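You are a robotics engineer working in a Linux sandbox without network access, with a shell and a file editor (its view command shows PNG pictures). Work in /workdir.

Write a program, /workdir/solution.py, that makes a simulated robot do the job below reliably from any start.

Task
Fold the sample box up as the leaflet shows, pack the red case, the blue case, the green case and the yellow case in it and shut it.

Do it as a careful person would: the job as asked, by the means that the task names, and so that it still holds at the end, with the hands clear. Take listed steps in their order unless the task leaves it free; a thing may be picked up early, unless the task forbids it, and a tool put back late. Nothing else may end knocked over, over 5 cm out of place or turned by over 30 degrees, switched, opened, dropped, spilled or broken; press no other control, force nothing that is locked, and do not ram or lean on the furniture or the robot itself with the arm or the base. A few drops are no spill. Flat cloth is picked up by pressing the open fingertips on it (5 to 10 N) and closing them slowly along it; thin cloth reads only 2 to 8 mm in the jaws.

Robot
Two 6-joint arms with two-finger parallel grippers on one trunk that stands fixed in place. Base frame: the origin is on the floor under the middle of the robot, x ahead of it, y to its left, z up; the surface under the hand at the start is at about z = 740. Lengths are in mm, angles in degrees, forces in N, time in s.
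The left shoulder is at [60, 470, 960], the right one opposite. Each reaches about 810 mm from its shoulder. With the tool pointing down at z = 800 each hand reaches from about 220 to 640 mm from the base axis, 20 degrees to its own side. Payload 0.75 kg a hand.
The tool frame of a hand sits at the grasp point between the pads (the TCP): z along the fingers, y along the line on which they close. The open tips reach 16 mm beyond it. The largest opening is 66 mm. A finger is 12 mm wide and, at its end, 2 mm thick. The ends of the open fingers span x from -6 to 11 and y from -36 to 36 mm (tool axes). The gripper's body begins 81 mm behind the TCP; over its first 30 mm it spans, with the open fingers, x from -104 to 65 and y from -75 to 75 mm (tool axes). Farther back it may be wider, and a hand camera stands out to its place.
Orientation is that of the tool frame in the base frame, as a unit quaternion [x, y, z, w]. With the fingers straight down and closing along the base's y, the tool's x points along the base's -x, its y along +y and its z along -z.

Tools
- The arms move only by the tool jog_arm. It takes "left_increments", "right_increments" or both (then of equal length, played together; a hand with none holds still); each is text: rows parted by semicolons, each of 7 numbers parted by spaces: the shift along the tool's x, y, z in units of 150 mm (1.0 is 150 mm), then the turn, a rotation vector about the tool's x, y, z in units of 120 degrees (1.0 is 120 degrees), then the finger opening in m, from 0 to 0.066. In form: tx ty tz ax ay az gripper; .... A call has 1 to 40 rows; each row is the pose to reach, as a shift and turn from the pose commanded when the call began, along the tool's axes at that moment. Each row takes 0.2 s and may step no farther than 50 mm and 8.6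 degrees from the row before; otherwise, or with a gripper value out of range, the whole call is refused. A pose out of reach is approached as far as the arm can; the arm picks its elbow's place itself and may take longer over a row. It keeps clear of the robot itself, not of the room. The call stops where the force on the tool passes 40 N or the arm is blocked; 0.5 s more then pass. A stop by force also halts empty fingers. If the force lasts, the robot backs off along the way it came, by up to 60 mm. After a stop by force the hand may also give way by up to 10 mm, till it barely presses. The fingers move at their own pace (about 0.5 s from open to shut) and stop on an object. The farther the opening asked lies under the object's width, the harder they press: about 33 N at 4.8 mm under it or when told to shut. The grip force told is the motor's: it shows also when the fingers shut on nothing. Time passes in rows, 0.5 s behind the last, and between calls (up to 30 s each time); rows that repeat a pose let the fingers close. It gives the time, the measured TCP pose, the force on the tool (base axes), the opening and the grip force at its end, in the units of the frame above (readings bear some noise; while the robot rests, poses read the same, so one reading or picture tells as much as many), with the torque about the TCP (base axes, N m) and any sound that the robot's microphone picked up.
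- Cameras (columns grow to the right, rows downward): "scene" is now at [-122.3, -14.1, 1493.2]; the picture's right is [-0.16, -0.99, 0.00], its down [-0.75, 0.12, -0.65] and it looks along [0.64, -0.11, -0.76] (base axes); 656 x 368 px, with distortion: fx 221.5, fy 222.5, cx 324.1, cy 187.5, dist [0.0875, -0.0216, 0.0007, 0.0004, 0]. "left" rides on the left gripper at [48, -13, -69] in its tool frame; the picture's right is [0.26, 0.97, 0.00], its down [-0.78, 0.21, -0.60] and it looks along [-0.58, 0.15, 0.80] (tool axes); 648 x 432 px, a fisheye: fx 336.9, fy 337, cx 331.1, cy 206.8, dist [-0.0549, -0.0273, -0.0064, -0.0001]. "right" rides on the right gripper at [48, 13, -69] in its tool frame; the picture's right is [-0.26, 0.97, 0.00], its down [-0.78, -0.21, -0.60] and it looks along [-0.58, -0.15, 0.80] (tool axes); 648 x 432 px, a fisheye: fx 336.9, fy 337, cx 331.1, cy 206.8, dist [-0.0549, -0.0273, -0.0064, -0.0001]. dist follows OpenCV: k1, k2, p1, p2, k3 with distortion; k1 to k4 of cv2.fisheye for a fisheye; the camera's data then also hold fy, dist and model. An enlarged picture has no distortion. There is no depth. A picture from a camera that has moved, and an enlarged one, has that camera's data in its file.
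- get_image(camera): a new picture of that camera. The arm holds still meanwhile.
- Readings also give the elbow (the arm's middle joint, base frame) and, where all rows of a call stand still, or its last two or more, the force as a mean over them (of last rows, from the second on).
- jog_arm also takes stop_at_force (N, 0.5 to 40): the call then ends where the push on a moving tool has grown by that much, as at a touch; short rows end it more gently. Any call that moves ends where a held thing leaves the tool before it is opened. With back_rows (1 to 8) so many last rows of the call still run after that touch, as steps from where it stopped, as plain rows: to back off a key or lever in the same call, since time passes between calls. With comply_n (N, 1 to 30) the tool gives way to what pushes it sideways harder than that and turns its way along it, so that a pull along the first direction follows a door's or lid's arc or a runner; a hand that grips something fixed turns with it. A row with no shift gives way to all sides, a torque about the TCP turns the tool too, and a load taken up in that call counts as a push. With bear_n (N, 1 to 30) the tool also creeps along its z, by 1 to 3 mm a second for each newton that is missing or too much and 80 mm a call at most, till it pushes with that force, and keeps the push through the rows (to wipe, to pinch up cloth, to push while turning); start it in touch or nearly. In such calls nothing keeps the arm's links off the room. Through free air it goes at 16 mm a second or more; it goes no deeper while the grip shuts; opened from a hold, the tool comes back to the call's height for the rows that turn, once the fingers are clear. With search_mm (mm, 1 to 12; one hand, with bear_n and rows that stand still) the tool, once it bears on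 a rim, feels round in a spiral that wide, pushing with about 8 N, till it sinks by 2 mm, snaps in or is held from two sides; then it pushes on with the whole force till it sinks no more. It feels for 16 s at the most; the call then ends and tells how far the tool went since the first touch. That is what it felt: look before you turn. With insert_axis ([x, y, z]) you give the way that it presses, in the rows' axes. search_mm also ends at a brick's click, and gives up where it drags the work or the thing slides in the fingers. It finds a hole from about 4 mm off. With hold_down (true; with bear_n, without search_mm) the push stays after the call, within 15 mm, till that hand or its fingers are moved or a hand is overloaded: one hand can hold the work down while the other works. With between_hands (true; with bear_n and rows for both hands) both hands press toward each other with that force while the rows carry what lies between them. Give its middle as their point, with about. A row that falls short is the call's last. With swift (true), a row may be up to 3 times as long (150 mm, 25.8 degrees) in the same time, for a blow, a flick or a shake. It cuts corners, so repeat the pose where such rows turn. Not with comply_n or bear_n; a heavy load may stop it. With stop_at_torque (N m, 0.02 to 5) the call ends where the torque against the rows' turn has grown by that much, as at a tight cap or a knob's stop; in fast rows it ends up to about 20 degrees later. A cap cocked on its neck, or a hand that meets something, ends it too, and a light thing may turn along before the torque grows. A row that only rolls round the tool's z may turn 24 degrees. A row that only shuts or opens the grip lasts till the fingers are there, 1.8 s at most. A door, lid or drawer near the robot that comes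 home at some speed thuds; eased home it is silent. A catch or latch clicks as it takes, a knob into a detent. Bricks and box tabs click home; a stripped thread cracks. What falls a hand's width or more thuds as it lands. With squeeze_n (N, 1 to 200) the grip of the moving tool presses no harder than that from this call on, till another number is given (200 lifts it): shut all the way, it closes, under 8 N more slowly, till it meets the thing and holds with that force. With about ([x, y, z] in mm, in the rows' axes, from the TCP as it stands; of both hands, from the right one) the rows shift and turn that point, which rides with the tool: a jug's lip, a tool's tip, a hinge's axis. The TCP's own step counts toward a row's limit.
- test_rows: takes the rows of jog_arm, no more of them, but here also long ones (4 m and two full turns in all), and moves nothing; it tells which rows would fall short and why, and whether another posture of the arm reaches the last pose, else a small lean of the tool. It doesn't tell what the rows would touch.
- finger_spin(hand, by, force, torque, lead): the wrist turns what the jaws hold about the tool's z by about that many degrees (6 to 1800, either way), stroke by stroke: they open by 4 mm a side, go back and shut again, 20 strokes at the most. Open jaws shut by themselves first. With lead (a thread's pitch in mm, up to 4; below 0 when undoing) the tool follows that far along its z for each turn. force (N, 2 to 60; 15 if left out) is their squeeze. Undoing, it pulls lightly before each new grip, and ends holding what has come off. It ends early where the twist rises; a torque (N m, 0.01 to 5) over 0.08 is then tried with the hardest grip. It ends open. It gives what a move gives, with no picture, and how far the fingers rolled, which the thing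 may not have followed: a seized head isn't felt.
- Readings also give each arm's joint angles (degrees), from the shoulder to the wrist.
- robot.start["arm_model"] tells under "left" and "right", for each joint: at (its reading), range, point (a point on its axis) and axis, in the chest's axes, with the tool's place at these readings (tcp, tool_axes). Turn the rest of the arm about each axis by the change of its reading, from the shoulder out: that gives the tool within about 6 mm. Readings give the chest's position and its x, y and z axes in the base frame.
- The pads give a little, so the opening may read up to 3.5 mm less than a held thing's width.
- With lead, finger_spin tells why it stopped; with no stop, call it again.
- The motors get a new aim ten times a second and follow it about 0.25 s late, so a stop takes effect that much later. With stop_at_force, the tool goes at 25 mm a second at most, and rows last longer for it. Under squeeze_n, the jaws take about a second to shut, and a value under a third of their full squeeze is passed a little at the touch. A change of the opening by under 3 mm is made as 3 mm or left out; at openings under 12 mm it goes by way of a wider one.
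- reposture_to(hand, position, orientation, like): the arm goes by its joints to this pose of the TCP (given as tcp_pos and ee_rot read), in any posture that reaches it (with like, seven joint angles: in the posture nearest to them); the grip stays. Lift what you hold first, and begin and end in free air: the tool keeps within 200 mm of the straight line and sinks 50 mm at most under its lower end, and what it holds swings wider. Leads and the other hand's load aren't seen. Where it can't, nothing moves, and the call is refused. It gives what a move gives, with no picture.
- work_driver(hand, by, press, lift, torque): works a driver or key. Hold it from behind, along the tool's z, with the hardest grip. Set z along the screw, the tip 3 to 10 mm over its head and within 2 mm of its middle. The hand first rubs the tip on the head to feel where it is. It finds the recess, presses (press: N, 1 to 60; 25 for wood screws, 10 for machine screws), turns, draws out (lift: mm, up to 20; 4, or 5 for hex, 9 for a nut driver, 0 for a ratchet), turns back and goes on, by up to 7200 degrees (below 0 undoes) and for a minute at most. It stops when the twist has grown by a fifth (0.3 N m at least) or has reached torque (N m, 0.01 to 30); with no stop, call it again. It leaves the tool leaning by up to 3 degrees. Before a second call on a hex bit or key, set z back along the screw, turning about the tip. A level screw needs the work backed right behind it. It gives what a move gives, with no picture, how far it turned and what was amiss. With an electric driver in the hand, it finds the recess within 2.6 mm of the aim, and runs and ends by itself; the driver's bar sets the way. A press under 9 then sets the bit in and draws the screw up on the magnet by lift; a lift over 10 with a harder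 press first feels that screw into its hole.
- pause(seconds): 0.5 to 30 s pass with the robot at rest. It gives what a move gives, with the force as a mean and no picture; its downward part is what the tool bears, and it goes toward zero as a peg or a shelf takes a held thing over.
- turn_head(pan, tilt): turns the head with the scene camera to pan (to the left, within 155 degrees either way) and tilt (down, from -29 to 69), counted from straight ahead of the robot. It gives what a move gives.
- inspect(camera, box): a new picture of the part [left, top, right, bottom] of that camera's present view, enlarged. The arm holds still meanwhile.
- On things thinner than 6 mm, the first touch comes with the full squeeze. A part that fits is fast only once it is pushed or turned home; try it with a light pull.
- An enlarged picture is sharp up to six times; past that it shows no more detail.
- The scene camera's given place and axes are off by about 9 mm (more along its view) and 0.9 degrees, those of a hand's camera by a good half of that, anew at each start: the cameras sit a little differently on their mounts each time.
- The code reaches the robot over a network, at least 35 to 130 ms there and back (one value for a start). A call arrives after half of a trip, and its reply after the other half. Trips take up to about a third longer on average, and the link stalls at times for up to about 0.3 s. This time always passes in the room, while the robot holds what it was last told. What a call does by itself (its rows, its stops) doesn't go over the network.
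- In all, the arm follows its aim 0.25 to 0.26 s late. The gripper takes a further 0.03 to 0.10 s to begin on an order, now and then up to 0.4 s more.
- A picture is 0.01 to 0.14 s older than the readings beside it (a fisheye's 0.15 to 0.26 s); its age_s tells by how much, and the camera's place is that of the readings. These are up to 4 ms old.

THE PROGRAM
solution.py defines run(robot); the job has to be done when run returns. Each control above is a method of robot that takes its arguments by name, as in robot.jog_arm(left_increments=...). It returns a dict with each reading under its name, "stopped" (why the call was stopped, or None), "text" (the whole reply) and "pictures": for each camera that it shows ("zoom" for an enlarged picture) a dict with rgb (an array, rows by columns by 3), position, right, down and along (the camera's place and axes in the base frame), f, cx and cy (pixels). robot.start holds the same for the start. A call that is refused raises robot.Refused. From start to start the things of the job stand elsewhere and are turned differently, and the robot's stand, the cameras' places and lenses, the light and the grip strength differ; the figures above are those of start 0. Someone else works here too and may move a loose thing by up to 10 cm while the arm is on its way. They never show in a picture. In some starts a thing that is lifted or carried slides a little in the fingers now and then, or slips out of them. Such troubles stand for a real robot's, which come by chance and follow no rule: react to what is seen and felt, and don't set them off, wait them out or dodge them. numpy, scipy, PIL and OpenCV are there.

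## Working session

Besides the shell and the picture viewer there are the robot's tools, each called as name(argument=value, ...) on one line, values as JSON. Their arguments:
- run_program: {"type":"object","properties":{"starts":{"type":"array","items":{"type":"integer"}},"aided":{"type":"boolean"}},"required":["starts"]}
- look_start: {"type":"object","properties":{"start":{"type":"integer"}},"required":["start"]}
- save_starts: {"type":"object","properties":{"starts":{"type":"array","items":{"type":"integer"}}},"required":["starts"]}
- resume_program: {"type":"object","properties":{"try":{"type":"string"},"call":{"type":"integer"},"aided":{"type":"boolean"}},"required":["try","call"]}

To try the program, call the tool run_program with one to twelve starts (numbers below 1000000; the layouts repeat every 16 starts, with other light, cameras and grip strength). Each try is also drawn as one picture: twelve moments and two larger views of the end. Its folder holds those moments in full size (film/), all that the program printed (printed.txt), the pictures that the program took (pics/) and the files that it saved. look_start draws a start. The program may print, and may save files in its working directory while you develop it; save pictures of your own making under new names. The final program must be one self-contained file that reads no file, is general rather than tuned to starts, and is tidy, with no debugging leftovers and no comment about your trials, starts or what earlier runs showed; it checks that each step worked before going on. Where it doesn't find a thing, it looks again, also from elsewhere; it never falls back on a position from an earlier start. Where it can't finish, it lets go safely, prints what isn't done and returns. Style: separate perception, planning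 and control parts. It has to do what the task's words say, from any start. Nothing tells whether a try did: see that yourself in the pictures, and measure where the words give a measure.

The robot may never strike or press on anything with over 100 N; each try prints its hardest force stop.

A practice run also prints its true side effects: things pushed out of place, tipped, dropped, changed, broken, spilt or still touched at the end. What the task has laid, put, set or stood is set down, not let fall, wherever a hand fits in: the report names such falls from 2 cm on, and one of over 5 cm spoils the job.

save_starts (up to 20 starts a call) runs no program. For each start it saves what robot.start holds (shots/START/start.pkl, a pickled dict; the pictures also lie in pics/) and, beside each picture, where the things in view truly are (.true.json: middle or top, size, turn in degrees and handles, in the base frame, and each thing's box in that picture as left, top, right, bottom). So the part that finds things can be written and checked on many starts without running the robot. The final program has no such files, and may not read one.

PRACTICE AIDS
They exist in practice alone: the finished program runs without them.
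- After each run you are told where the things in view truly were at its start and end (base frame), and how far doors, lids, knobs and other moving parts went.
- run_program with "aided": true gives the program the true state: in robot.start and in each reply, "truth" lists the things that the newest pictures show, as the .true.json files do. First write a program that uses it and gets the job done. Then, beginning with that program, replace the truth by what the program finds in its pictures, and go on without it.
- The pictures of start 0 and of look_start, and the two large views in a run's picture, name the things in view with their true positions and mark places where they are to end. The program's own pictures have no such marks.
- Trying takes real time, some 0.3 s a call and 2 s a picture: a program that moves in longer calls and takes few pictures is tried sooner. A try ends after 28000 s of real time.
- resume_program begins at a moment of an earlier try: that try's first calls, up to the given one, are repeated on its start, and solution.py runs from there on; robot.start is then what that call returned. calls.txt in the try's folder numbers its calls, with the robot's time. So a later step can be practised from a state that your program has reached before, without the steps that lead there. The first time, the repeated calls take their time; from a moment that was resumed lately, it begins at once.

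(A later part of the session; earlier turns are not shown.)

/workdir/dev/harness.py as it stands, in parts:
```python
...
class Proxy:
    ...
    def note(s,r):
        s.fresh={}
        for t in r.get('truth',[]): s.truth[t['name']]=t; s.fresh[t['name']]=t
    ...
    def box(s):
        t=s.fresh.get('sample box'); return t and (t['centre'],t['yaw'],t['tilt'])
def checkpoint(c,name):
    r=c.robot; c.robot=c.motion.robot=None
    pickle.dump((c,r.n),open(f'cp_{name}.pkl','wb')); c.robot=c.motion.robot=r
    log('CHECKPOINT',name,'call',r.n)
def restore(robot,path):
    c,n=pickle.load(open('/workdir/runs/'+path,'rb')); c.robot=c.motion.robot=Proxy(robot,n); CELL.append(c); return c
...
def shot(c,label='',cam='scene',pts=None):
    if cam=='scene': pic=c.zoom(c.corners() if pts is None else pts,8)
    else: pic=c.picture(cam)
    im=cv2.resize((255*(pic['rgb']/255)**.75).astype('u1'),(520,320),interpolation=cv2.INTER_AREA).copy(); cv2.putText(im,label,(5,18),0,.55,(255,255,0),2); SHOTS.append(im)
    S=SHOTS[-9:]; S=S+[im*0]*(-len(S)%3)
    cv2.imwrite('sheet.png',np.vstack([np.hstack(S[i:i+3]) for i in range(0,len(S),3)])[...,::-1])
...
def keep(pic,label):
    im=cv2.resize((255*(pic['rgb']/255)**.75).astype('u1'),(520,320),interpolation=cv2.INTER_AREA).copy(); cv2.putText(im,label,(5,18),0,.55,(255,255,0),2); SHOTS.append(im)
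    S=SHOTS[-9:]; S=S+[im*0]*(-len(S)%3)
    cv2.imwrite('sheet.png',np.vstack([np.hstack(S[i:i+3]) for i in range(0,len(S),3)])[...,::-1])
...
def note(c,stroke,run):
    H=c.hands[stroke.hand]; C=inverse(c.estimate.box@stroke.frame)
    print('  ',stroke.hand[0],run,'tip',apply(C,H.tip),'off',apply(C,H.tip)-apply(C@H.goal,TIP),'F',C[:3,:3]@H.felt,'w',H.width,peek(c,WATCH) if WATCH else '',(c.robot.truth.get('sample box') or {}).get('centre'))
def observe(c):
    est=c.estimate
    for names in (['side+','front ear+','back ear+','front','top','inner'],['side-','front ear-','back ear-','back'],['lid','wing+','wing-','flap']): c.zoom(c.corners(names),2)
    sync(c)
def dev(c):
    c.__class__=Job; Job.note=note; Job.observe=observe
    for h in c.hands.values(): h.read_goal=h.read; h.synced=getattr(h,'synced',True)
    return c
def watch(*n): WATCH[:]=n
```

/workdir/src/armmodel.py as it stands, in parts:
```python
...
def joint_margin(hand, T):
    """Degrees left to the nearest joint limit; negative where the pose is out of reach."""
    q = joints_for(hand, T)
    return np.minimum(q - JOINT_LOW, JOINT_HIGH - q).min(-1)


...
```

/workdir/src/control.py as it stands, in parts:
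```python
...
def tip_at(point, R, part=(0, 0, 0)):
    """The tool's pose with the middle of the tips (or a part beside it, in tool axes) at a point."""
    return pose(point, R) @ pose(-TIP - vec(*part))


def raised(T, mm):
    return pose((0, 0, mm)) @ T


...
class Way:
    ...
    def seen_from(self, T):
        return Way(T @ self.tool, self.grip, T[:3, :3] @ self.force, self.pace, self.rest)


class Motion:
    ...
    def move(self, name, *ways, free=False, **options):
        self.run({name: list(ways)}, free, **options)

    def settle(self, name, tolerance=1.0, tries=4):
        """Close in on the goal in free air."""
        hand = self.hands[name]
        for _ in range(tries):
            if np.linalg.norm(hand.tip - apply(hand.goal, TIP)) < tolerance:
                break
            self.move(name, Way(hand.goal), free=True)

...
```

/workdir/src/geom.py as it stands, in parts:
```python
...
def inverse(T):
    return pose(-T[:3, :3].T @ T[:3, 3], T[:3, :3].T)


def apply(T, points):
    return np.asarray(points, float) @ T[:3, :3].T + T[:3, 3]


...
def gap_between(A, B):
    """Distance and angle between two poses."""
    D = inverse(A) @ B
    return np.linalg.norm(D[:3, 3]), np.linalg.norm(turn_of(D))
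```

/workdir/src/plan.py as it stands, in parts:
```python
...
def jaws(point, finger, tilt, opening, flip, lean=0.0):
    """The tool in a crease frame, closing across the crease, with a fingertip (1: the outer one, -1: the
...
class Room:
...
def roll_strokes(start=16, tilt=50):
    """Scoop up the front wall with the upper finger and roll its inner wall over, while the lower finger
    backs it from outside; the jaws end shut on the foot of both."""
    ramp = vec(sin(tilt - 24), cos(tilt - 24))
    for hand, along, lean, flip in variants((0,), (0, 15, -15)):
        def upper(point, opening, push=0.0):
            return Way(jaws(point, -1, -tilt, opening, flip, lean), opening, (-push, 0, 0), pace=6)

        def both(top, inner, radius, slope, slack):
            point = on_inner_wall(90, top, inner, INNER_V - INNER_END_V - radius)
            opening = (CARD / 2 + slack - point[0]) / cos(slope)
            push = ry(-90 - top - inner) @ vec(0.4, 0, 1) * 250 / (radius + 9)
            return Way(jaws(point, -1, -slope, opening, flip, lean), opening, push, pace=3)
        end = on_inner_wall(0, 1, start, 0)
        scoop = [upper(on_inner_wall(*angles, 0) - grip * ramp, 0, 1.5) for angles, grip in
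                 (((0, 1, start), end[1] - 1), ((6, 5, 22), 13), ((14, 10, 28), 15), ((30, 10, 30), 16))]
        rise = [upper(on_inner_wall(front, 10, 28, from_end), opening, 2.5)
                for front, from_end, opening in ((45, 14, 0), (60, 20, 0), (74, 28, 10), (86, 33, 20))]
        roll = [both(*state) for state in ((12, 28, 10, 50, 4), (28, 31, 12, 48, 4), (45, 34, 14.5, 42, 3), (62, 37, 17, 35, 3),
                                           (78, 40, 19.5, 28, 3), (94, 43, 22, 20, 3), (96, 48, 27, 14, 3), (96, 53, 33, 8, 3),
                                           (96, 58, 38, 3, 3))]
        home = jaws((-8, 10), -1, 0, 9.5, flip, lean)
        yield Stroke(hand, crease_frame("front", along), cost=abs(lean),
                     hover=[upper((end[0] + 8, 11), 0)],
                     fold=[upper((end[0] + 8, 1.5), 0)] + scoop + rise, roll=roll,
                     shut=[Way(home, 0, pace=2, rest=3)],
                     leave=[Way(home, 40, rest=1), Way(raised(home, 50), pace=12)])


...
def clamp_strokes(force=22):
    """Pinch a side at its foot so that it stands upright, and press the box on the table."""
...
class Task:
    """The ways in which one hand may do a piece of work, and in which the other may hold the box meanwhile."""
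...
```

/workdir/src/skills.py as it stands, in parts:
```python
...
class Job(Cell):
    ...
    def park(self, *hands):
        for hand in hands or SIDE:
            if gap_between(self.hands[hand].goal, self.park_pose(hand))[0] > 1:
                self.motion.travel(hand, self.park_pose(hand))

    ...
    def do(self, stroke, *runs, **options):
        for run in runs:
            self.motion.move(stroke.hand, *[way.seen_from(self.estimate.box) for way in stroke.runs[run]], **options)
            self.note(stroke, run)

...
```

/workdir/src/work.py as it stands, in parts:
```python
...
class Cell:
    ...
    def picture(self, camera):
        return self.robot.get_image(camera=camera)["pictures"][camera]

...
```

resume_program(try="035_start10", call=347, aided=true)

```text
start 10: the program ran to its end; ended at 555 s after 32 calls; force stops 0; side effects: none; picture: runs/045_start10/film.png
truly, at the start (base frame, mm): sample box middle [357.0, -25.0, 741.0], turned -8.0 degrees; red case middle [339.0, -344.0, 749.0], turned -161.0 degrees; sample box inside top [357.0, -24.0, 743.0], turned -8.0 degrees; blue case middle [377.0, -268.0, 749.0], turned 156.0 degrees; green case middle [276.0, 315.0, 749.0], turned 180.0 degrees; yellow case middle [474.0, 343.0, 749.0], turned -114.0 degrees; sample box inner wall middle [337.0, -174.0, 741.0], turned to 0.0 degrees (shut 90.0, open 0.0); sample box wall top middle [340.0, -149.0, 741.0], turned to -0.0 degrees (shut 90.0, open 0.0); sample box front wall middle [343.0, -124.0, 741.0], turned to -0.0 degrees (shut 90.0, open 0.0); sample box right front ear middle [456.0, -141.0, 741.0], turned to -0.0 degrees (shut 90.0, open 0.0); sample box lid middle [383.0, 166.0, 741.0], turned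 to 0.0 degrees (shut 90.0, open 0.0); sample box left front ear middle [230.0, -111.0, 741.0], turned to -0.0 degrees (shut 90.0, open 0.0); sample box right side middle [470.0, -41.0, 741.0], turned to 0.0 degrees (shut 90.0, open 0.0); sample box lid flap middle [395.0, 255.0, 741.0], turned to 0.0 degrees (shut 90.0, open 0.0); sample box left lid wing middle [280.0, 183.0, 741.0], turned to 0.0 degrees (shut 90.0, open 0.0); sample box back wall middle [370.0, 73.0, 741.0], turned to -0.0 degrees (shut 90.0, open 0.0)
truly, at the end (base frame, mm): sample box middle [375.0, -1.0, 741.0], turned -15.0 degrees; red case middle [339.0, -344.0, 749.0], turned -161.0 degrees; sample box inside top [375.0, 1.0, 743.0], turned -15.0 degrees; blue case middle [377.0, -268.0, 749.0], turned 156.0 degrees; green case middle [276.0, 315.0, 749.0], turned 180.0 degrees; yellow case middle [474.0, 343.0, 749.0], turned -114.0 degrees; sample box left lid wing middle [324.0, 216.0, 742.0], turned to 0.1 degrees (shut 90.0, open 0.0); sample box lid flap middle [446.0, 273.0, 742.0], turned to 0.0 degrees (shut 90.0, open 0.0); sample box lid middle [424.0, 186.0, 742.0], turned to -0.0 degrees (shut 90.0, open 0.0); sample box wall top middle [348.0, -102.0, 780.0], turned to 36.9 degrees (shut 90.0, open 0.0); sample box left back ear middle [327.0, 92.0, 767.0], turned to 80.2 degrees (shut 90.0, open 0.0); sample box inner wall middle [353.0, -83.0, 792.0], turned to 68.0 degrees (shut 90.0, open 0.0); sample box front wall middle [352.0, -88.0, 759.0], turned to 51.2 degrees (shut 90.0, open 0.0); sample box back wall middle [400.0, 95.0, 742.0], turned to 0.0 degrees (shut 90.0, open 0.0); sample box left front ear middle [290.0, -59.0, 768.0], turned to 80.5 degrees (shut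 90.0, open 0.0); sample box right lid wing middle [525.0, 163.0, 742.0], turned to 0.2 degrees (shut 90.0, open 0.0)
truly, parts that move: sample box inner wall turns from 90 (shut) to 0 (open) degrees: 0 at the start, 0 to 114.9 on the way, 68 at the end; sample box wall top turns from 90 (shut) to 0 (open) degrees: -0 at the start, -0 to 65.5 on the way, 36.9 at the end; sample box front wall turns from 90 (shut) to 0 (open) degrees: -0 at the start, -0 to 90.6 on the way, 51.2 at the end; sample box right front ear turns from 90 (shut) to 0 (open) degrees: -0 at the start, -0 to 94.2 on the way, 80.8 at the end; sample box lid turns from 90 (shut) to 0 (open) degrees: 0 at the start, -0.2 to 0 on the way, -0 at the end; sample box left front ear turns from 90 (shut) to 0 (open) degrees: -0 at the start, -0 to 103.3 on the way, 80.5 at the end; sample box right side turns from 90 (shut) to 0 (open) degrees: 0 at the start, 0 to 88.1 on the way, 80.6 at the end; sample box lid flap turns from 90 (shut) to 0 (open) degrees: 0 at the start, 0 to 0 on the way, 0 at the end
```

```bash
cd /workdir; cat $(ls -d runs/*/ | tail -1)out.txt
```

```text
   r fold tip [ 3.8  1.7 53.8] off [-1.1  1.7  1.4] F [ 4.1 -0.6  1.9] w 19.4 {'front': 86.2, 'top': 6.6, 'inner': 22.2} [371.0, 3.0, 741.0]
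   r r5 tip [-12.4   2.7  32.9] off [-3.2  2.7  8.3] F [-0.1  0.1 13.3] w 29.2 {'front': 90.6, 'top': 63.9, 'inner': 58.3} [372.0, 4.0, 741.0]
      grasp 3.3 []
   ( stopped in row 11 (right hand): the held thing left the tool; the commanded pose is now the measured one )
     cmd left None 529.2 [ 1.  -0.5 16.2] [  6.2 -10.2 -11.2   1.6   1.4  -0.4]
     cmd right None 530.0 [0.5 0.5 3.2] [-0.4 -1.8  2.6  0.   0.   0.2]
   r r8 tip [-8.1  1.9  7.8] off [ 1.9  1.9 -2.3] F [-0.6  0.3  3.2] w 28.8 {'front': 88.6, 'top': 63.0, 'inner': 99.5} [371.0, 4.0, 741.0]
      grasp 1.0 []
CHECKPOINT r8 call 355
   r shut tip [-3.7 -1.3  6.9] off [-0.5 -1.3 -3.1] F [ 1.   0.2 -2.8] w 8.4 {'front': 90.2, 'top': 65.5, 'inner': 114.3} [369.0, 2.0, 742.0]
   r shut tip [-3.7 -1.3  6.9] off [-0.5 -1.3 -3.1] F [ 1.   0.2 -2.8] w 8.4 {'front': 90.2, 'top': 65.5, 'inner': 114.3} [369.0, 2.0, 742.0]
      grasp 14.4 []
CHECKPOINT shut call 358
   r sq15 tip [-4.1 -1.2  8.6] off [-0.9 -1.2 -1.4] F [-0.8 -2.2 -5.1] w 8.4 {'front': 90.2, 'top': 65.4, 'inner': 114.4} [369.0, 2.0, 744.0]
      grasp 13.8 []
   r sq10 tip [-4.1 -1.   8.5] off [-0.9 -1.  -1.5] F [-4.2 -1.7 -5. ] w 8.4 {'front': 90.2, 'top': 65.3, 'inner': 114.6} [369.0, 2.0, 744.0]
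      grasp 13.8 []
   r sq7 tip [-3.9 -1.1  8.6] off [-0.6 -1.1 -1.4] F [-5.3 -0.7 -4.1] w 8.4 {'front': 90.2, 'top': 65.2, 'inner': 114.6} [369.0, 2.0, 744.0]
      grasp 14.2 []
   r sq5 tip [-3.9 -1.4  9.7] off [-0.6 -1.4 -0.3] F [-0.6 -1.6 -4.9] w 8.4 {'front': 90.3, 'top': 65.0, 'inner': 114.7} [369.0, 2.0, 745.0]
      grasp 13.6 []
   r sq3 tip [-3.7 -1.2  9.4] off [-0.4 -1.2 -0.6] F [-6.1 -0.  -3. ] w 8.4 {'front': 90.3, 'top': 64.8, 'inner': 114.9} [369.0, 2.0, 744.0]
      grasp 13.9 []
   r leave tip [-2.4  1.8 59.7] off [ 0.8  1.8 -0.3] F [-0.6  0.2 -1.7] w 39.6 {'front': 51.6, 'top': 37.0, 'inner': 68.1} [369.0, 2.0, 741.0]
   l leave tip [ 2.5 -0.  53.8] off [ 0.5 -0.  -0.1] F [ 0.6 -0.8 -0.9] w 20.2 {'front': 51.2, 'top': 36.9, 'inner': 68.0} [375.0, -1.0, 741.0]
sync  152 293 [378.3   0.7 -14.5] ([375.0, -1.0, 741.0], -15.0, 0) front:51 top:37 inner:68 side+:81 fe+:81 be+:80 side-:82 fe-:80 be-:80
CHECKPOINT end call 379
```

```bash
cd /workdir; python - <<'E'
s=open('src/plan.py').read()
s=s.replace("push = ry(-90 - top - inner) @ vec(0.4, 0, 1) * 250 / (radius + 9)","push = ry(-90 - top - inner) @ vec(0.3, 0, 1) * 290 / (radius + 8)")
a=s.index("        roll = [both("); b=s.index("        home = jaws((-8, 10)")
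s=s[:a]+'''        roll = [both(*state) for state in ((10, 24, 8, 50, 4), (28, 25, 8.5, 48, 4), (45, 26, 9, 42, 3), (62, 27, 10, 35, 3),
                                           (78, 28, 11, 28, 3), (96, 30, 12, 20, 3), (97, 42, 20, 14, 3), (97, 52, 29, 8, 3),
                                           (97, 58, 36, 3, 3))]
'''+s[b:]
s=s.replace("(74, 28, 10), (86, 33, 20))]","(74, 29, 10), (86, 35, 20))]")
open('src/plan.py','w').write(s)
E
cat > solution.py <<'E'
import sys; sys.path.insert(0,'/workdir/dev')
from harness import *
@guarded
def run(robot):
    c=dev(restore(robot,'035_start10/cp_aim.pkl')); m=c.motion
    roll=Task(roll_strokes(),clamp_strokes())
    watch('front','top','inner')
    w=min((s for s in roll.workers if s.hand=='right'),key=lambda s:gap_between(c.estimate.box@s.first.tool,c.hands['right'].goal)[1])
    h=min((s for s in roll.holders if s.hand=='left'),key=lambda s:sum(gap_between(c.estimate.box@s.runs['press'][0].tool,c.hands['left'].goal)))
    def say(l):
        note(c,w,l); H=c.hands[w.hand]; C=inverse(c.estimate.box@w.frame); T=C@H.tool
        tips=[apply(T,TIP+(0,s*H.width/2,0)) for s in (1,-1)]; tips.sort(key=lambda p:p[0]); p=tips[0]-(0,0,45)
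        print('      r',np.hypot(p[0],p[2]),'phi',np.degrees(np.arctan2(p[2],p[0]))%360,'low',tips[1],'grasp',m.reply['right_grasp_force'],[x for x in m.reply['text'].split('\n')[20:] if 'head pan' not in x and 'chest' not in x])
    c.do(w,'fold',squeeze_n=200)
    W=[x.seen_from(c.estimate.box) for x in w.runs['roll']]
    for a,b in ((0,2),(2,4),(4,6),(6,7),(7,9)):
        m.move(w.hand,*W[a:b]); say('r%d'%b)
    checkpoint(c,'r8')
    c.do(w,'shut',squeeze_n=200); say('shut')
    checkpoint(c,'shut')
    H=c.hands[w.hand]
    for f in (4,8,12):
        m.move(w.hand,Way(H.goal,f,rest=3)); say('open%d'%f)
    c.do(w,'leave'); c.park(w.hand); c.do(h,'leave'); c.park(); c.observe(); shot(c,'end')
E
```

```text
(no output)
```

resume_program(try="035_start10", call=347, aided=true)

```text
start 10: the program ran to its end; ended at 550 s after 32 calls; force stops 0; side effects: none; picture: runs/046_start10/film.png
truly, at the start (base frame, mm): sample box middle [357.0, -25.0, 741.0], turned -8.0 degrees; red case middle [339.0, -344.0, 749.0], turned -161.0 degrees; sample box inside top [357.0, -24.0, 743.0], turned -8.0 degrees; blue case middle [377.0, -268.0, 749.0], turned 156.0 degrees; green case middle [276.0, 315.0, 749.0], turned 180.0 degrees; yellow case middle [474.0, 343.0, 749.0], turned -114.0 degrees; sample box inner wall middle [337.0, -174.0, 741.0], turned to 0.0 degrees (shut 90.0, open 0.0); sample box wall top middle [340.0, -149.0, 741.0], turned to -0.0 degrees (shut 90.0, open 0.0); sample box front wall middle [343.0, -124.0, 741.0], turned to -0.0 degrees (shut 90.0, open 0.0); sample box right front ear middle [456.0, -141.0, 741.0], turned to -0.0 degrees (shut 90.0, open 0.0); sample box lid middle [383.0, 166.0, 741.0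], turned to 0.0 degrees (shut 90.0, open 0.0); sample box left front ear middle [230.0, -111.0, 741.0], turned to -0.0 degrees (shut 90.0, open 0.0); sample box right side middle [470.0, -41.0, 741.0], turned to 0.0 degrees (shut 90.0, open 0.0); sample box lid flap middle [395.0, 255.0, 741.0], turned to 0.0 degrees (shut 90.0, open 0.0); sample box left lid wing middle [280.0, 183.0, 741.0], turned to 0.0 degrees (shut 90.0, open 0.0); sample box back wall middle [370.0, 73.0, 741.0], turned to -0.0 degrees (shut 90.0, open 0.0)
truly, at the end (base frame, mm): sample box middle [374.0, 0.0, 741.0], turned -15.0 degrees; red case middle [339.0, -344.0, 749.0], turned -161.0 degrees; sample box inside top [375.0, 1.0, 743.0], turned -15.0 degrees; blue case middle [377.0, -268.0, 749.0], turned 156.0 degrees; green case middle [276.0, 315.0, 749.0], turned 180.0 degrees; yellow case middle [474.0, 343.0, 749.0], turned -114.0 degrees; sample box left lid wing middle [324.0, 216.0, 742.0], turned to 0.1 degrees (shut 90.0, open 0.0); sample box lid flap middle [447.0, 273.0, 742.0], turned to 0.0 degrees (shut 90.0, open 0.0); sample box lid middle [424.0, 187.0, 742.0], turned to -0.0 degrees (shut 90.0, open 0.0); sample box wall top middle [348.0, -101.0, 780.0], turned to 53.8 degrees (shut 90.0, open 0.0); sample box left back ear middle [327.0, 93.0, 767.0], turned to 80.2 degrees (shut 90.0, open 0.0); sample box inner wall middle [353.0, -81.0, 794.0], turned to 46.4 degrees (shut 90.0, open 0.0); sample box front wall middle [351.0, -88.0, 759.0], turned to 50.7 degrees (shut 90.0, open 0.0); sample box back wall middle [400.0, 96.0, 742.0], turned to 0.0 degrees (shut 90.0, open 0.0); sample box right lid wing middle [525.0, 163.0, 742.0], turned to 0.2 degrees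 (shut 90.0, open 0.0); sample box left front ear middle [290.0, -58.0, 768.0], turned to 80.5 degrees (shut 90.0, open 0.0)
truly, parts that move: sample box inner wall turns from 90 (shut) to 0 (open) degrees: 0 at the start, 0 to 89.1 on the way, 46.4 at the end; sample box wall top turns from 90 (shut) to 0 (open) degrees: -0 at the start, -0 to 97.3 on the way, 53.8 at the end; sample box front wall turns from 90 (shut) to 0 (open) degrees: -0 at the start, -0 to 91.3 on the way, 50.7 at the end; sample box right front ear turns from 90 (shut) to 0 (open) degrees: -0 at the start, -0 to 100.7 on the way, 80.8 at the end; sample box lid turns from 90 (shut) to 0 (open) degrees: 0 at the start, -0.2 to 0 on the way, -0 at the end; sample box left front ear turns from 90 (shut) to 0 (open) degrees: -0 at the start, -0 to 104.8 on the way, 80.5 at the end; sample box right side turns from 90 (shut) to 0 (open) degrees: 0 at the start, 0 to 90 on the way, 80.6 at the end; sample box lid flap turns from 90 (shut) to 0 (open) degrees: 0 at the start, 0 to 0 on the way, 0 at the end
```

```bash
cd /workdir; cat $(ls -d runs/*/ | tail -1)out.txt
```

```text
   r fold tip [ 5.4  0.8 52. ] off [-0.7  0.8  1.3] F [ 4.2 -0.6  2.2] w 19.4 {'front': 85.9, 'top': 6.2, 'inner': 21.3} [371.0, 3.0, 741.0]
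   r r2 tip [-4.9 -1.9 51. ] off [-3.1 -1.9  1.8] F [ 7.1 -0.2  6.9] w 22.0 {'front': 91.3, 'top': 13.4, 'inner': 29.5} [372.0, 4.0, 741.0]
      r 18.79 phi 130.61 low [ 2.4 -1.9 42.8] grasp 0.1 []
   r r4 tip [-9.5 -1.8 45.7] off [-3.7 -1.8  3. ] F [ 2.1 -1.2 13. ] w 23.2 {'front': 91.2, 'top': 43.7, 'inner': 34.3} [372.0, 4.0, 741.0]
      r 20.35 phi 158.48 low [-0.  -1.9 39. ] grasp 3.6 []
   r r6 tip [-9.1 -1.1 39.6] off [-2.7 -1.1  5. ] F [ 1.1 -2.1 17.2] w 23.2 {'front': 90.3, 'top': 69.1, 'inner': 43.2} [372.0, 4.0, 741.0]
      r 20.0 phi 183.9 low [ 1.8 -1.1 35.5] grasp 4.0 []
   r r7 tip [-5.9  0.1 26.1] off [ 2.3  0.1 -0.9] F [-3.2 -0.4  7.9] w 26.8 {'front': 88.4, 'top': 96.7, 'inner': 54.0} [372.0, 4.0, 741.0]
      r 24.56 phi 219.7 low [ 7.1  0.1 22.9] grasp 2.5 []
   r r9 tip [-10.1   1.7  11.8] off [-0.7  1.7  0.3] F [-1.1  0.6  5.3] w 26.6 {'front': 88.6, 'top': 97.3, 'inner': 60.8} [372.0, 4.0, 741.0]
      r 39.98 phi 234.25 low [ 3.2  1.7 11.1] grasp 2.3 []
CHECKPOINT r8 call 359
   r shut tip [-9.4 -0.8 12.2] off [-6.2 -0.8  2.2] F [ 0.  -1.1 -0.6] w 20.6 {'front': 88.6, 'top': 94.6, 'inner': 64.6} [370.0, 2.0, 741.0]
   r shut tip [-9.4 -0.8 12.2] off [-6.2 -0.8  2.2] F [ 0.  -1.1 -0.6] w 20.6 {'front': 88.6, 'top': 94.6, 'inner': 64.7} [370.0, 2.0, 741.0]
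      r 38.07 phi 238.78 low [ 0.9 -0.8 12. ] grasp 31.6 []
CHECKPOINT shut call 362
   r open4 tip [-9.2 -0.8 12.2] off [-5.9 -0.8  2.2] F [-6.8 -0.2  6.8] w 20.4 {'front': 88.6, 'top': 93.3, 'inner': 66.6} [370.0, 1.0, 741.0]
      r 37.93 phi 239.33 low [ 1.  -0.9 12. ] grasp 30.4 []
   r open8 tip [-6.6 -1.1 13.3] off [-3.4 -1.1  3.3] F [-5.7  0.2 -0.9] w 16.0 {'front': 88.6, 'top': 79.4, 'inner': 87.8} [370.0, 1.0, 741.0]
      r 34.83 phi 245.19 low [ 1.4 -1.1 13.2] grasp 22.2 []
   r open12 tip [-6.4 -1.  13.3] off [-3.2 -1.   3.3] F [-1.3 -0.6  6.8] w 15.6 {'front': 88.6, 'top': 78.6, 'inner': 89.1} [370.0, 1.0, 741.0]
      r 34.69 phi 245.81 low [ 1.4 -0.9 13.2] grasp 21.4 []
   r leave tip [-2.5  2.  59.5] off [ 0.8  2.  -0.5] F [-0.1  0.5 -0.7] w 39.6 {'front': 51.0, 'top': 53.9, 'inner': 46.5} [369.0, 1.0, 741.0]
   l leave tip [ 2.2  0.  53.7] off [ 0.2  0.  -0.2] F [-0.1  0.3 -2.1] w 20.2 {'front': 50.7, 'top': 53.8, 'inner': 46.4} [374.0, 0.0, 741.0]
sync  151 297 [378.1   1.  -14.7] ([374.0, 0.0, 741.0], -15.0, 0) front:51 top:54 inner:46 side+:81 fe+:81 be+:80 side-:82 fe-:80 be-:80
CHECKPOINT end call 379
```

```bash
cd /workdir; cat > solution.py <<'E'
import sys; sys.path.insert(0,'/workdir/dev')
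from harness import *
@guarded
def run(robot):
    c=dev(restore(robot,'046_start10/cp_r8.pkl')); m=c.motion
    roll=Task(roll_strokes(),clamp_strokes())
    watch('front','top','inner')
    w=min((s for s in roll.workers if s.hand=='right'),key=lambda s:sum(gap_between(c.estimate.box@s.runs['roll'][-1].tool,c.hands['right'].goal)))
    h=min((s for s in roll.holders if s.hand=='left'),key=lambda s:sum(gap_between(c.estimate.box@s.runs['press'][0].tool,c.hands['left'].goal)))
    H=c.hands[w.hand]; C=c.estimate.box@w.frame; T=inverse(C)@H.goal; flip=np.sign(T[0,1]); lean=np.degrees(np.arcsin(T[1,2])); print(flip,lean)
    def say(l):
        note(c,w,l); T=inverse(C)@H.tool
        tips=[apply(T,TIP+(0,s*H.width/2,0)) for s in (1,-1)]; tips.sort(key=lambda p:p[0])
        print('      in',tips[0],'out',tips[1],'grasp',m.reply['right_grasp_force'],[x for x in m.reply['text'].split('\n')[20:] if 'head pan' not in x and 'chest' not in x])
    def at(x,z,tilt,o,cmd=None,**k): return Way(C@jaws((x,z),-1,tilt,o,flip,lean),o if cmd is None else cmd,**k)
    m.move(w.hand,at(-23.5,9,7,27,pace=3),squeeze_n=200); say('turned')
    for x in (-18,-13,-8):
        o=3-x
        m.move(w.hand,at(x,9+(x+23.5)*.12,7 if x<-9 else 4,o,o-6,pace=1.5,rest=1)); say('x%d'%x)
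    m.move(w.hand,at(-7,11,4,8.4,0,rest=3)); say('shut')
    checkpoint(c,'shut')
    for f in (10,13):
        m.move(w.hand,Way(H.goal,f,rest=3)); say('open%d'%f)
    c.do(w,'leave'); c.park(w.hand); c.do(h,'leave'); c.park(); c.observe(); shot(c,'end')
E
```

```text
(no output)
```

resume_program(try="046_start10", call=359, aided=true)

```text
start 10: the program ran to its end; ended at 557 s after 27 calls; force stops 0; side effects: none; picture: runs/047_start10/film.png
truly, at the start (base frame, mm): sample box middle [357.0, -25.0, 741.0], turned -8.0 degrees; red case middle [339.0, -344.0, 749.0], turned -161.0 degrees; sample box inside top [357.0, -24.0, 743.0], turned -8.0 degrees; blue case middle [377.0, -268.0, 749.0], turned 156.0 degrees; green case middle [276.0, 315.0, 749.0], turned 180.0 degrees; yellow case middle [474.0, 343.0, 749.0], turned -114.0 degrees; sample box inner wall middle [337.0, -174.0, 741.0], turned to 0.0 degrees (shut 90.0, open 0.0); sample box wall top middle [340.0, -149.0, 741.0], turned to -0.0 degrees (shut 90.0, open 0.0); sample box front wall middle [343.0, -124.0, 741.0], turned to -0.0 degrees (shut 90.0, open 0.0); sample box right front ear middle [456.0, -141.0, 741.0], turned to -0.0 degrees (shut 90.0, open 0.0); sample box lid middle [383.0, 166.0, 741.0], turned to 0.0 degrees (shut 90.0, open 0.0); sample box left front ear middle [230.0, -111.0, 741.0], turned to -0.0 degrees (shut 90.0, open 0.0); sample box right side middle [470.0, -41.0, 741.0], turned to 0.0 degrees (shut 90.0, open 0.0); sample box lid flap middle [395.0, 255.0, 741.0], turned to 0.0 degrees (shut 90.0, open 0.0); sample box left lid wing middle [280.0, 183.0, 741.0], turned to 0.0 degrees (shut 90.0, open 0.0); sample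 box back wall middle [370.0, 73.0, 741.0], turned to -0.0 degrees (shut 90.0, open 0.0)
truly, at the end (base frame, mm): sample box middle [374.0, 1.0, 741.0], turned -15.0 degrees; red case middle [339.0, -344.0, 749.0], turned -161.0 degrees; sample box inside top [374.0, 2.0, 743.0], turned -15.0 degrees; blue case middle [377.0, -268.0, 749.0], turned 156.0 degrees; green case middle [276.0, 315.0, 749.0], turned 180.0 degrees; yellow case middle [474.0, 343.0, 749.0], turned -114.0 degrees; sample box left lid wing middle [323.0, 217.0, 742.0], turned to 0.1 degrees (shut 90.0, open 0.0); sample box lid flap middle [446.0, 274.0, 742.0], turned to 0.0 degrees (shut 90.0, open 0.0); sample box lid middle [423.0, 187.0, 742.0], turned to -0.1 degrees (shut 90.0, open 0.0); sample box wall top middle [347.0, -100.0, 780.0], turned to 52.4 degrees (shut 90.0, open 0.0); sample box left back ear middle [327.0, 93.0, 766.0], turned to 80.2 degrees (shut 90.0, open 0.0); sample box inner wall middle [353.0, -78.0, 789.0], turned to 61.3 degrees (shut 90.0, open 0.0); sample box front wall middle [351.0, -87.0, 759.0], turned to 51.4 degrees (shut 90.0, open 0.0); sample box back wall middle [399.0, 97.0, 742.0], turned to 0.1 degrees (shut 90.0, open 0.0); sample box right lid wing middle [524.0, 164.0, 742.0], turned to 0.2 degrees (shut 90.0, open 0.0); sample box left front ear middle [291.0, -57.0, 767.0], turned to 82.9 degrees (shut 90.0, open 0.0)
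truly, parts that move: sample box inner wall turns from 90 (shut) to 0 (open) degrees: 0 at the start, 0 to 111.6 on the way, 61.3 at the end; sample box wall top turns from 90 (shut) to 0 (open) degrees: -0 at the start, -0 to 97.3 on the way, 52.4 at the end; sample box front wall turns from 90 (shut) to 0 (open) degrees: -0 at the start, -0 to 91.3 on the way, 51.4 at the end; sample box right front ear turns from 90 (shut) to 0 (open) degrees: -0 at the start, -0 to 100.7 on the way, 82.9 at the end; sample box lid turns from 90 (shut) to 0 (open) degrees: 0 at the start, -0.2 to 0 on the way, -0.1 at the end; sample box left front ear turns from 90 (shut) to 0 (open) degrees: -0 at the start, -0 to 104.8 on the way, 82.9 at the end; sample box right side turns from 90 (shut) to 0 (open) degrees: 0 at the start, 0 to 90 on the way, 84.4 at the end; sample box lid flap turns from 90 (shut) to 0 (open) degrees: 0 at the start, 0 to 0 on the way, 0 at the end
```

```bash
cd /workdir; cat $(ls -d runs/*/ | tail -1)out.txt
```

```text
-1.0 -0.0
   r turned tip [-12.7   0.9  12.8] off [-2.6  0.9  2.1] F [ 1.  -0.8  2.1] w 26.4 {'front': 88.6, 'top': 97.3, 'inner': 58.2} [372.0, 4.0, 741.0]
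      in [-25.8   1.   11.2] out [ 0.4  0.9 14.3] grasp 1.7 []
   r x-18 tip [-9.5  0.6 14.8] off [-1.9  0.6  3.9] F [-3.3  0.7  1.1] w 16.6 {'front': 90.4, 'top': 74.4, 'inner': 93.3} [372.0, 4.0, 741.0]
      in [-17.7   0.6  13.9] out [-1.2  0.6 15.8] grasp 12.4 []
   ( stopped in row 3 (right hand): the held thing left the tool; the commanded pose is now the measured one )
     cmd left None 535.9 [ 1.3  0.7 17.3] [  6.2 -10.3 -11.1   1.7   1.5  -0.4]
     cmd right None 536.7 [-0.8  1.9  0.2] [ 6.5 -1.1 15.1  1.5  0.8 -0.7]
   r x-13 tip [-6.5  0.9 13.8] off [-1.5  0.9  2.6] F [-1.6 -1.3  0.2] w 11.2 {'front': 89.8, 'top': 69.8, 'inner': 108.0} [372.0, 4.0, 742.0]
      in [-12.1   0.9  13.2] out [-1.   0.9 14.5] grasp 7.5 []
   r x-8 tip [-5.9  0.9 13.6] off [-3.4  0.9  2.4] F [-2.9  1.3  1.1] w 8.6 {'front': 90.1, 'top': 68.8, 'inner': 111.3} [372.0, 4.0, 741.0]
      in [-10.2   0.8  13.3] out [-1.6  0.9 13.9] grasp 28.1 []
   r shut tip [-5.7  0.6 13.5] off [-2.9  0.6  2.2] F [-3.4  0.4  0. ] w 8.4 {'front': 90.1, 'top': 68.4, 'inner': 111.6} [371.0, 3.0, 741.0]
      in [-9.9  0.5 13.3] out [-1.5  0.6 13.8] grasp 27.4 []
CHECKPOINT shut call 371
   r open10 tip [-4.2 -0.8 13.3] off [-1.4 -0.8  2. ] F [-0.2 -0.5  4. ] w 10.4 {'front': 89.8, 'top': 69.7, 'inner': 108.2} [370.0, 2.0, 741.0]
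      in [-9.4 -0.8 13. ] out [ 1.  -0.8 13.6] grasp 9.2 []
   r open13 tip [-4.2 -0.5 13.2] off [-1.3 -0.5  1.9] F [-1.  -0.5 -1.1] w 13.6 {'front': 89.5, 'top': 70.0, 'inner': 105.5} [370.0, 2.0, 741.0]
      in [-10.9  -0.6  12.7] out [ 2.6 -0.5 13.6] grasp 0.7 []
   r leave tip [-2.9  0.9 59.1] off [ 0.4  0.9 -0.9] F [-0.3  0.2 -1.5] w 39.6 {'front': 52.1, 'top': 52.9, 'inner': 61.7} [370.0, 2.0, 741.0]
   l leave tip [ 3.1 -0.1 54.3] off [ 1.2 -0.1  0.5] F [ 0.4 -0.6 -1.4] w 20.2 {'front': 51.4, 'top': 52.4, 'inner': 61.3} [374.0, 1.0, 741.0]
sync  127 295 [377.2   1.6 -14.6] ([374.0, 1.0, 741.0], -15.0, 0) front:51 top:52 inner:61 side+:84 fe+:83 be+:80 side-:84 fe-:83 be-:80
CHECKPOINT end call 386
```

```bash
cd /workdir; python - <<'E'
s=open('solution.py').read()
a=s.index("    m.move(w.hand,at(-23.5")
s=s[:a].replace("046_start10/cp_r8","047_start10/cp_shut")+'''    G=H.goal
    for f in (10,20,30):
        m.move(w.hand,Way(G,0,(0,0,-f),rest=4)); say('press%d'%f)
    pic=c.picture('right'); keep(pic,'hand')
    for box in ([130,120,330,300],[330,120,530,300]): keep(c.robot.inspect(camera='right',box=box)['pictures']['zoom'],'z')
    checkpoint(c,'pressed')
    m.move(w.hand,Way(G,0,rest=1))
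    c.do(w,'leave'); c.park(w.hand); c.do(h,'leave'); c.park(); c.observe(); shot(c,'end')
'''
open('solution.py','w').write(s)
E
```

```text
(no output)
```

resume_program(try="047_start10", call=371, aided=true)

```text
start 10: the program ran to its end; ended at 560 s after 21 calls; force stops 0; side effects: none; picture: runs/048_start10/film.png
truly, at the start (base frame, mm): sample box middle [357.0, -25.0, 741.0], turned -8.0 degrees; red case middle [339.0, -344.0, 749.0], turned -161.0 degrees; sample box inside top [357.0, -24.0, 743.0], turned -8.0 degrees; blue case middle [377.0, -268.0, 749.0], turned 156.0 degrees; green case middle [276.0, 315.0, 749.0], turned 180.0 degrees; yellow case middle [474.0, 343.0, 749.0], turned -114.0 degrees; sample box inner wall middle [337.0, -174.0, 741.0], turned to 0.0 degrees (shut 90.0, open 0.0); sample box wall top middle [340.0, -149.0, 741.0], turned to -0.0 degrees (shut 90.0, open 0.0); sample box front wall middle [343.0, -124.0, 741.0], turned to -0.0 degrees (shut 90.0, open 0.0); sample box right front ear middle [456.0, -141.0, 741.0], turned to -0.0 degrees (shut 90.0, open 0.0); sample box lid middle [383.0, 166.0, 741.0], turned to 0.0 degrees (shut 90.0, open 0.0); sample box left front ear middle [230.0, -111.0, 741.0], turned to -0.0 degrees (shut 90.0, open 0.0); sample box right side middle [470.0, -41.0, 741.0], turned to 0.0 degrees (shut 90.0, open 0.0); sample box lid flap middle [395.0, 255.0, 741.0], turned to 0.0 degrees (shut 90.0, open 0.0); sample box left lid wing middle [280.0, 183.0, 741.0], turned to 0.0 degrees (shut 90.0, open 0.0); sample box back wall middle [370.0, 73.0, 741.0], turned to -0.0 degrees (shut 90.0, open 0.0)
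truly, at the end (base frame, mm): sample box middle [376.0, 1.0, 741.0], turned -14.0 degrees; red case middle [339.0, -344.0, 749.0], turned -161.0 degrees; sample box inside top [376.0, 3.0, 743.0], turned -14.0 degrees; blue case middle [377.0, -268.0, 749.0], turned 156.0 degrees; green case middle [276.0, 315.0, 749.0], turned 180.0 degrees; yellow case middle [474.0, 343.0, 749.0], turned -114.0 degrees; sample box left lid wing middle [322.0, 216.0, 742.0], turned to 0.1 degrees (shut 90.0, open 0.0); sample box lid flap middle [443.0, 276.0, 742.0], turned to 0.0 degrees (shut 90.0, open 0.0); sample box lid middle [422.0, 189.0, 742.0], turned to -0.0 degrees (shut 90.0, open 0.0); sample box wall top middle [351.0, -100.0, 780.0], turned to 51.7 degrees (shut 90.0, open 0.0); sample box left back ear middle [328.0, 93.0, 766.0], turned to 80.2 degrees (shut 90.0, open 0.0); sample box inner wall middle [356.0, -78.0, 789.0], turned to 62.7 degrees (shut 90.0, open 0.0); sample box front wall middle [354.0, -87.0, 759.0], turned to 51.4 degrees (shut 90.0, open 0.0); sample box back wall middle [399.0, 97.0, 742.0], turned to 0.0 degrees (shut 90.0, open 0.0); sample box right lid wing middle [524.0, 167.0, 742.0], turned to 0.2 degrees (shut 90.0, open 0.0); sample box left front ear middle [294.0, -58.0, 767.0], turned to 83.2 degrees (shut 90.0, open 0.0)
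truly, parts that move: sample box inner wall turns from 90 (shut) to 0 (open) degrees: 0 at the start, 0 to 111.6 on the way, 62.7 at the end; sample box wall top turns from 90 (shut) to 0 (open) degrees: -0 at the start, -0 to 97.3 on the way, 51.7 at the end; sample box front wall turns from 90 (shut) to 0 (open) degrees: -0 at the start, -0 to 90.4 on the way, 51.4 at the end; sample box right front ear turns from 90 (shut) to 0 (open) degrees: -0 at the start, -0 to -0 on the way, -0 at the end; sample box lid turns from 90 (shut) to 0 (open) degrees: 0 at the start, -0.2 to 0 on the way, -0 at the end; sample box left front ear turns from 90 (shut) to 0 (open) degrees: -0 at the start, -0 to 89.6 on the way, 83.2 at the end; sample box right side turns from 90 (shut) to 0 (open) degrees: 0 at the start, 0 to 90 on the way, 84.8 at the end; sample box lid flap turns from 90 (shut) to 0 (open) degrees: 0 at the start, 0 to 0 on the way, 0 at the end
```

```bash
cd /workdir; d=$(ls -d runs/*/ | tail -1); cat ${d}out.txt; cp ${d}sheet.png s.png
```

```text
-1.0 -0.0
   r press10 tip [-5.3  0.3 13.6] off [-2.5  0.3  2.3] F [-4.2 -0.3 10.2] w 8.4 {'front': 90.1, 'top': 68.5, 'inner': 111.5} [371.0, 3.0, 741.0]
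      in [-9.5  0.2 13.4] out [-1.1  0.3 13.9] grasp 27.3 []
   r press20 tip [-5.2  0.4 13.6] off [-2.4  0.4  2.3] F [-2.8 -0.7 17.8] w 8.4 {'front': 90.1, 'top': 68.7, 'inner': 111.4} [371.0, 3.0, 741.0]
      in [-9.4  0.4 13.4] out [-1.1  0.4 13.9] grasp 28.0 []
   r press30 tip [-5.2  0.5 13.7] off [-2.4  0.5  2.4] F [-2.9  0.2 27.6] w 8.4 {'front': 90.0, 'top': 70.0, 'inner': 110.1} [371.0, 3.0, 741.0]
      in [-9.4  0.5 13.5] out [-1.   0.5 14. ] grasp 27.4 []
CHECKPOINT pressed call 380
   r leave tip [-2.6  1.1 59.2] off [ 0.7  1.1 -0.8] F [-0.4  0.1 -1.6] w 39.6 {'front': 89.8, 'top': 69.6, 'inner': 108.6} [371.0, 3.0, 741.0]
   l leave tip [ 2.5  0.2 55. ] off [0.6 0.2 1.1] F [-0.  -0.2 -0.8] w 20.2 {'front': 51.4, 'top': 51.7, 'inner': 62.7} [376.0, 1.0, 741.0]
sync  133 294 [379.3   2.2 -13.7] ([376.0, 1.0, 741.0], -14.0, 0) front:51 top:52 inner:63 side+:85 fe+:80 be+:80 side-:85 fe-:83 be-:80
CHECKPOINT end call 392
```

View /workdir/s.png

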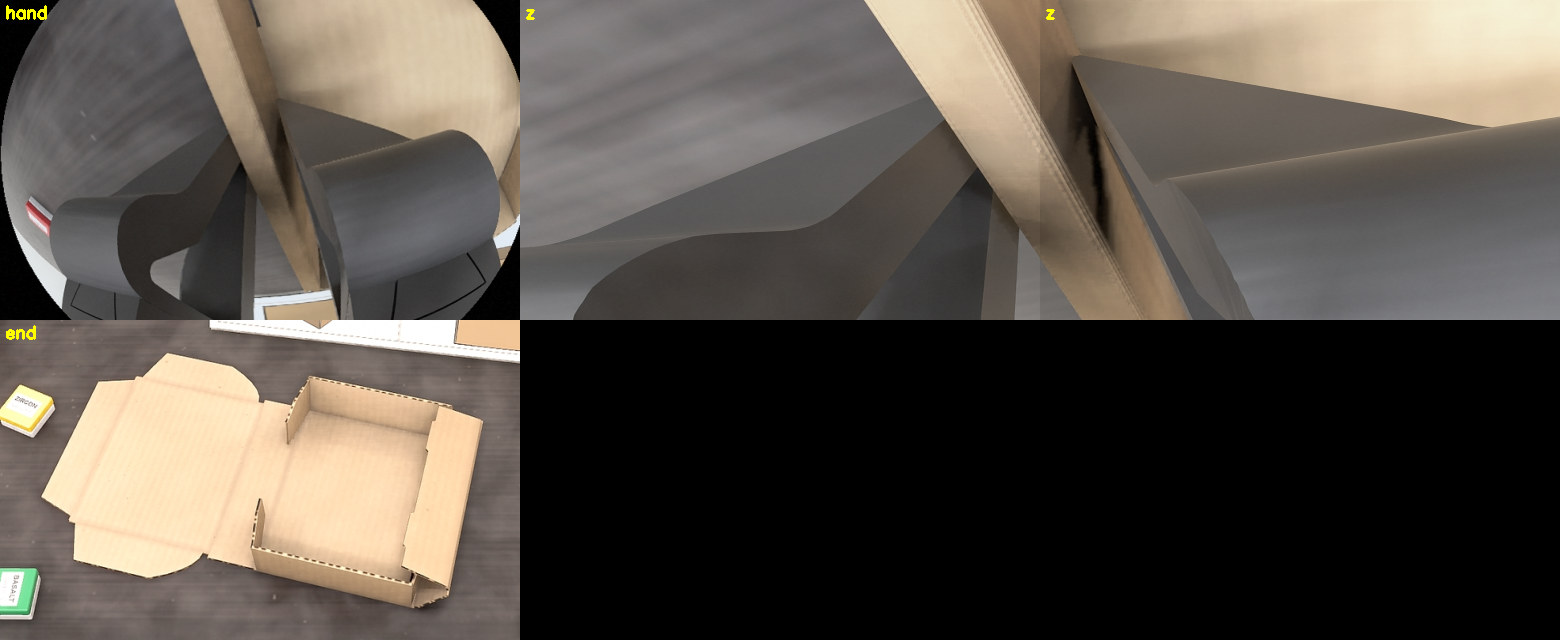

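```bash
cd /workdir; python - <<'E'
s=open('solution.py').read()
a=s.index("    G=H.goal")
s=s[:a].replace("047_start10/cp_shut","048_start10/cp_pressed")+'''    G=H.goal
    m.move(w.hand,Way(G,0,rest=1))
    c.do(w,'leave')
    checkpoint(c,'caught')
    R0=H.goal[:3,:3]
    best=max((rz(a)@R0 for a in (90,-90)),key=lambda R:joint_margin('right',tip_at(apply(C,(-7,0,50)),R)))
    T=tip_at(apply(C,(-7,0,49)),best); print(joint_margin('right',T))
    m.move(w.hand,Way(raised(T,14),20),free=True); m.settle(w.hand); say('over')
    for f in (8,16,24,32):
        m.move(w.hand,Way(T,None,(0,0,-f),pace=4,rest=4)); say('press%d'%f)
    shot(c,'pressed')
    m.move(w.hand,Way(T,pace=4),Way(raised(T,30))); say('up')
    c.park(w.hand); c.do(h,'leave'); c.park(); c.observe(); shot(c,'end')
'''
open('solution.py','w').write(s)
E
```

```text
(no output)
```

resume_program(try="048_start10", call=380, aided=true)

```text
start 10: the program ran to its end; ended at 575 s after 29 calls; force stops 0; side effects: none; picture: runs/049_start10/film.png
truly, at the start (base frame, mm): sample box middle [357.0, -25.0, 741.0], turned -8.0 degrees; red case middle [339.0, -344.0, 749.0], turned -161.0 degrees; sample box inside top [357.0, -24.0, 743.0], turned -8.0 degrees; blue case middle [377.0, -268.0, 749.0], turned 156.0 degrees; green case middle [276.0, 315.0, 749.0], turned 180.0 degrees; yellow case middle [474.0, 343.0, 749.0], turned -114.0 degrees; sample box inner wall middle [337.0, -174.0, 741.0], turned to 0.0 degrees (shut 90.0, open 0.0); sample box wall top middle [340.0, -149.0, 741.0], turned to -0.0 degrees (shut 90.0, open 0.0); sample box front wall middle [343.0, -124.0, 741.0], turned to -0.0 degrees (shut 90.0, open 0.0); sample box right front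 ear middle [456.0, -141.0, 741.0], turned to -0.0 degrees (shut 90.0, open 0.0); sample box lid middle [383.0, 166.0, 741.0], turned to 0.0 degrees (shut 90.0, open 0.0); sample box left front ear middle [230.0, -111.0, 741.0], turned to -0.0 degrees (shut 90.0, open 0.0); sample box right side middle [470.0, -41.0, 741.0], turned to 0.0 degrees (shut 90.0, open 0.0); sample box lid flap middle [395.0, 255.0, 741.0], turned to 0.0 degrees (shut 90.0, open 0.0); sample box left lid wing middle [280.0, 183.0, 741.0], turned to 0.0 degrees (shut 90.0, open 0.0); sample box back wall middle [370.0, 73.0, 741.0], turned to -0.0 degrees (shut 90.0, open 0.0)
truly, at the end (base frame, mm): sample box middle [375.0, 1.0, 741.0], turned -14.0 degrees; red case middle [339.0, -344.0, 749.0], turned -161.0 degrees; sample box inside top [376.0, 2.0, 743.0], turned -14.0 degrees; blue case middle [377.0, -268.0, 749.0], turned 156.0 degrees; green case middle [276.0, 315.0, 749.0], turned 180.0 degrees; yellow case middle [474.0, 343.0, 749.0], turned -114.0 degrees; sample box left lid wing middle [322.0, 216.0, 742.0], turned to 0.1 degrees (shut 90.0, open 0.0); sample box lid flap middle [444.0, 275.0, 741.0], turned to 0.0 degrees (shut 90.0, open 0.0); sample box lid middle [422.0, 188.0, 742.0], turned to -0.0 degrees (shut 90.0, open 0.0); sample box wall top middle [350.0, -100.0, 780.0], turned to 52.1 degrees (shut 90.0, open 0.0); sample box left back ear middle [327.0, 92.0, 766.0], turned to 80.2 degrees (shut 90.0, open 0.0); sample box inner wall middle [355.0, -79.0, 789.0], turned to 62.7 degrees (shut 90.0, open 0.0); sample box front wall middle [353.0, -88.0, 759.0], turned to 50.9 degrees (shut 90.0, open 0.0); sample box back wall middle [399.0, 97.0, 742.0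], turned to 0.0 degrees (shut 90.0, open 0.0); sample box right lid wing middle [524.0, 166.0, 742.0], turned to 0.2 degrees (shut 90.0, open 0.0); sample box left front ear middle [293.0, -58.0, 767.0], turned to 83.8 degrees (shut 90.0, open 0.0)
truly, parts that move: sample box inner wall turns from 90 (shut) to 0 (open) degrees: 0 at the start, 0 to 111.6 on the way, 62.7 at the end; sample box wall top turns from 90 (shut) to 0 (open) degrees: -0 at the start, -0 to 70.6 on the way, 52.1 at the end; sample box front wall turns from 90 (shut) to 0 (open) degrees: -0 at the start, -0 to 90.1 on the way, 50.9 at the end; sample box right front ear turns from 90 (shut) to 0 (open) degrees: -0 at the start, -0 to -0 on the way, -0 at the end; sample box lid turns from 90 (shut) to 0 (open) degrees: 0 at the start, -0.2 to 0 on the way, -0 at the end; sample box left front ear turns from 90 (shut) to 0 (open) degrees: -0 at the start, -0 to 88.6 on the way, 83.8 at the end; sample box right side turns from 90 (shut) to 0 (open) degrees: 0 at the start, 0 to 90.5 on the way, 84.7 at the end; sample box lid flap turns from 90 (shut) to 0 (open) degrees: 0 at the start, 0 to 0 on the way, 0 at the end
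```

```bash
cd /workdir; d=$(ls -d runs/*/ | tail -1); cat ${d}out.txt; cp ${d}sheet.png s.png
```

```text
-1.0 -0.0
   r leave tip [-2.8  0.8 58.9] off [ 0.4  0.8 -1.1] F [ 0.2  0.1 -1.1] w 39.6 {'front': 52.8, 'top': 51.8, 'inner': 63.7} [371.0, 3.0, 741.0]
CHECKPOINT caught call 383
26.44
   r over tip [-8.2  0.9 64.2] off [-1.2  0.9  1.2] F [-0.4 -0.2 -1.4] w 19.6 {'front': 51.9, 'top': 51.8, 'inner': 63.3} [371.0, 3.0, 741.0]
      in [-8.3 10.7 64.2] out [-8.2 -8.9 64.2] grasp 0.0 []
   r press8 tip [-4.9 -0.9 47.8] off [ 2.1 -0.9 -1.2] F [-0.2  0.6  5.5] w 19.6 {'front': 52.8, 'top': 52.8, 'inner': 66.4} [371.0, 3.0, 741.0]
      in [-4.9  8.9 47.8] out [ -4.9 -10.7  47.8] grasp 0.0 []
   r press16 tip [-6.  -0.6 45.6] off [ 1.  -0.6 -3.4] F [-2.7  1.2 10.3] w 19.6 {'front': 53.7, 'top': 53.6, 'inner': 69.1} [371.0, 3.0, 741.0]
      in [ -6.  -10.4  45.6] out [-6.   9.2 45.6] grasp 0.0 []
   r press24 tip [-5.9 -0.5 45.5] off [ 1.1 -0.5 -3.5] F [-1.4  1.4 17.4] w 19.6 {'front': 53.7, 'top': 53.6, 'inner': 69.3} [371.0, 3.0, 741.0]
      in [ -6.  -10.3  45.5] out [-5.9  9.3 45.5] grasp 0.0 []
   r press32 tip [-5.9 -0.5 45.4] off [ 1.1 -0.5 -3.6] F [-3.4  2.5 23.2] w 19.6 {'front': 53.8, 'top': 53.5, 'inner': 69.4} [371.0, 3.0, 741.0]
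      in [ -5.9 -10.3  45.4] out [-5.9  9.3 45.4] grasp 0.1 []
   r up tip [-8.3 -1.2 79.3] off [-1.3 -1.2  0.3] F [ 0.2  0.3 -1.4] w 19.6 {'front': 51.2, 'top': 52.8, 'inner': 63.6} [371.0, 3.0, 741.0]
      in [ -8.3 -11.   79.3] out [-8.3  8.6 79.3] grasp 0.0 []
   l leave tip [ 3.   0.2 54.4] off [1.1 0.2 0.5] F [-0.1  0.2 -1.3] w 20.2 {'front': 50.9, 'top': 52.1, 'inner': 62.7} [375.0, 1.0, 741.0]
sync  142 294 [379.1   1.6 -13.8] ([375.0, 1.0, 741.0], -14.0, 0) front:51 top:52 inner:63 side+:85 fe+:80 be+:80 side-:85 fe-:84 be-:80
CHECKPOINT end call 409
```

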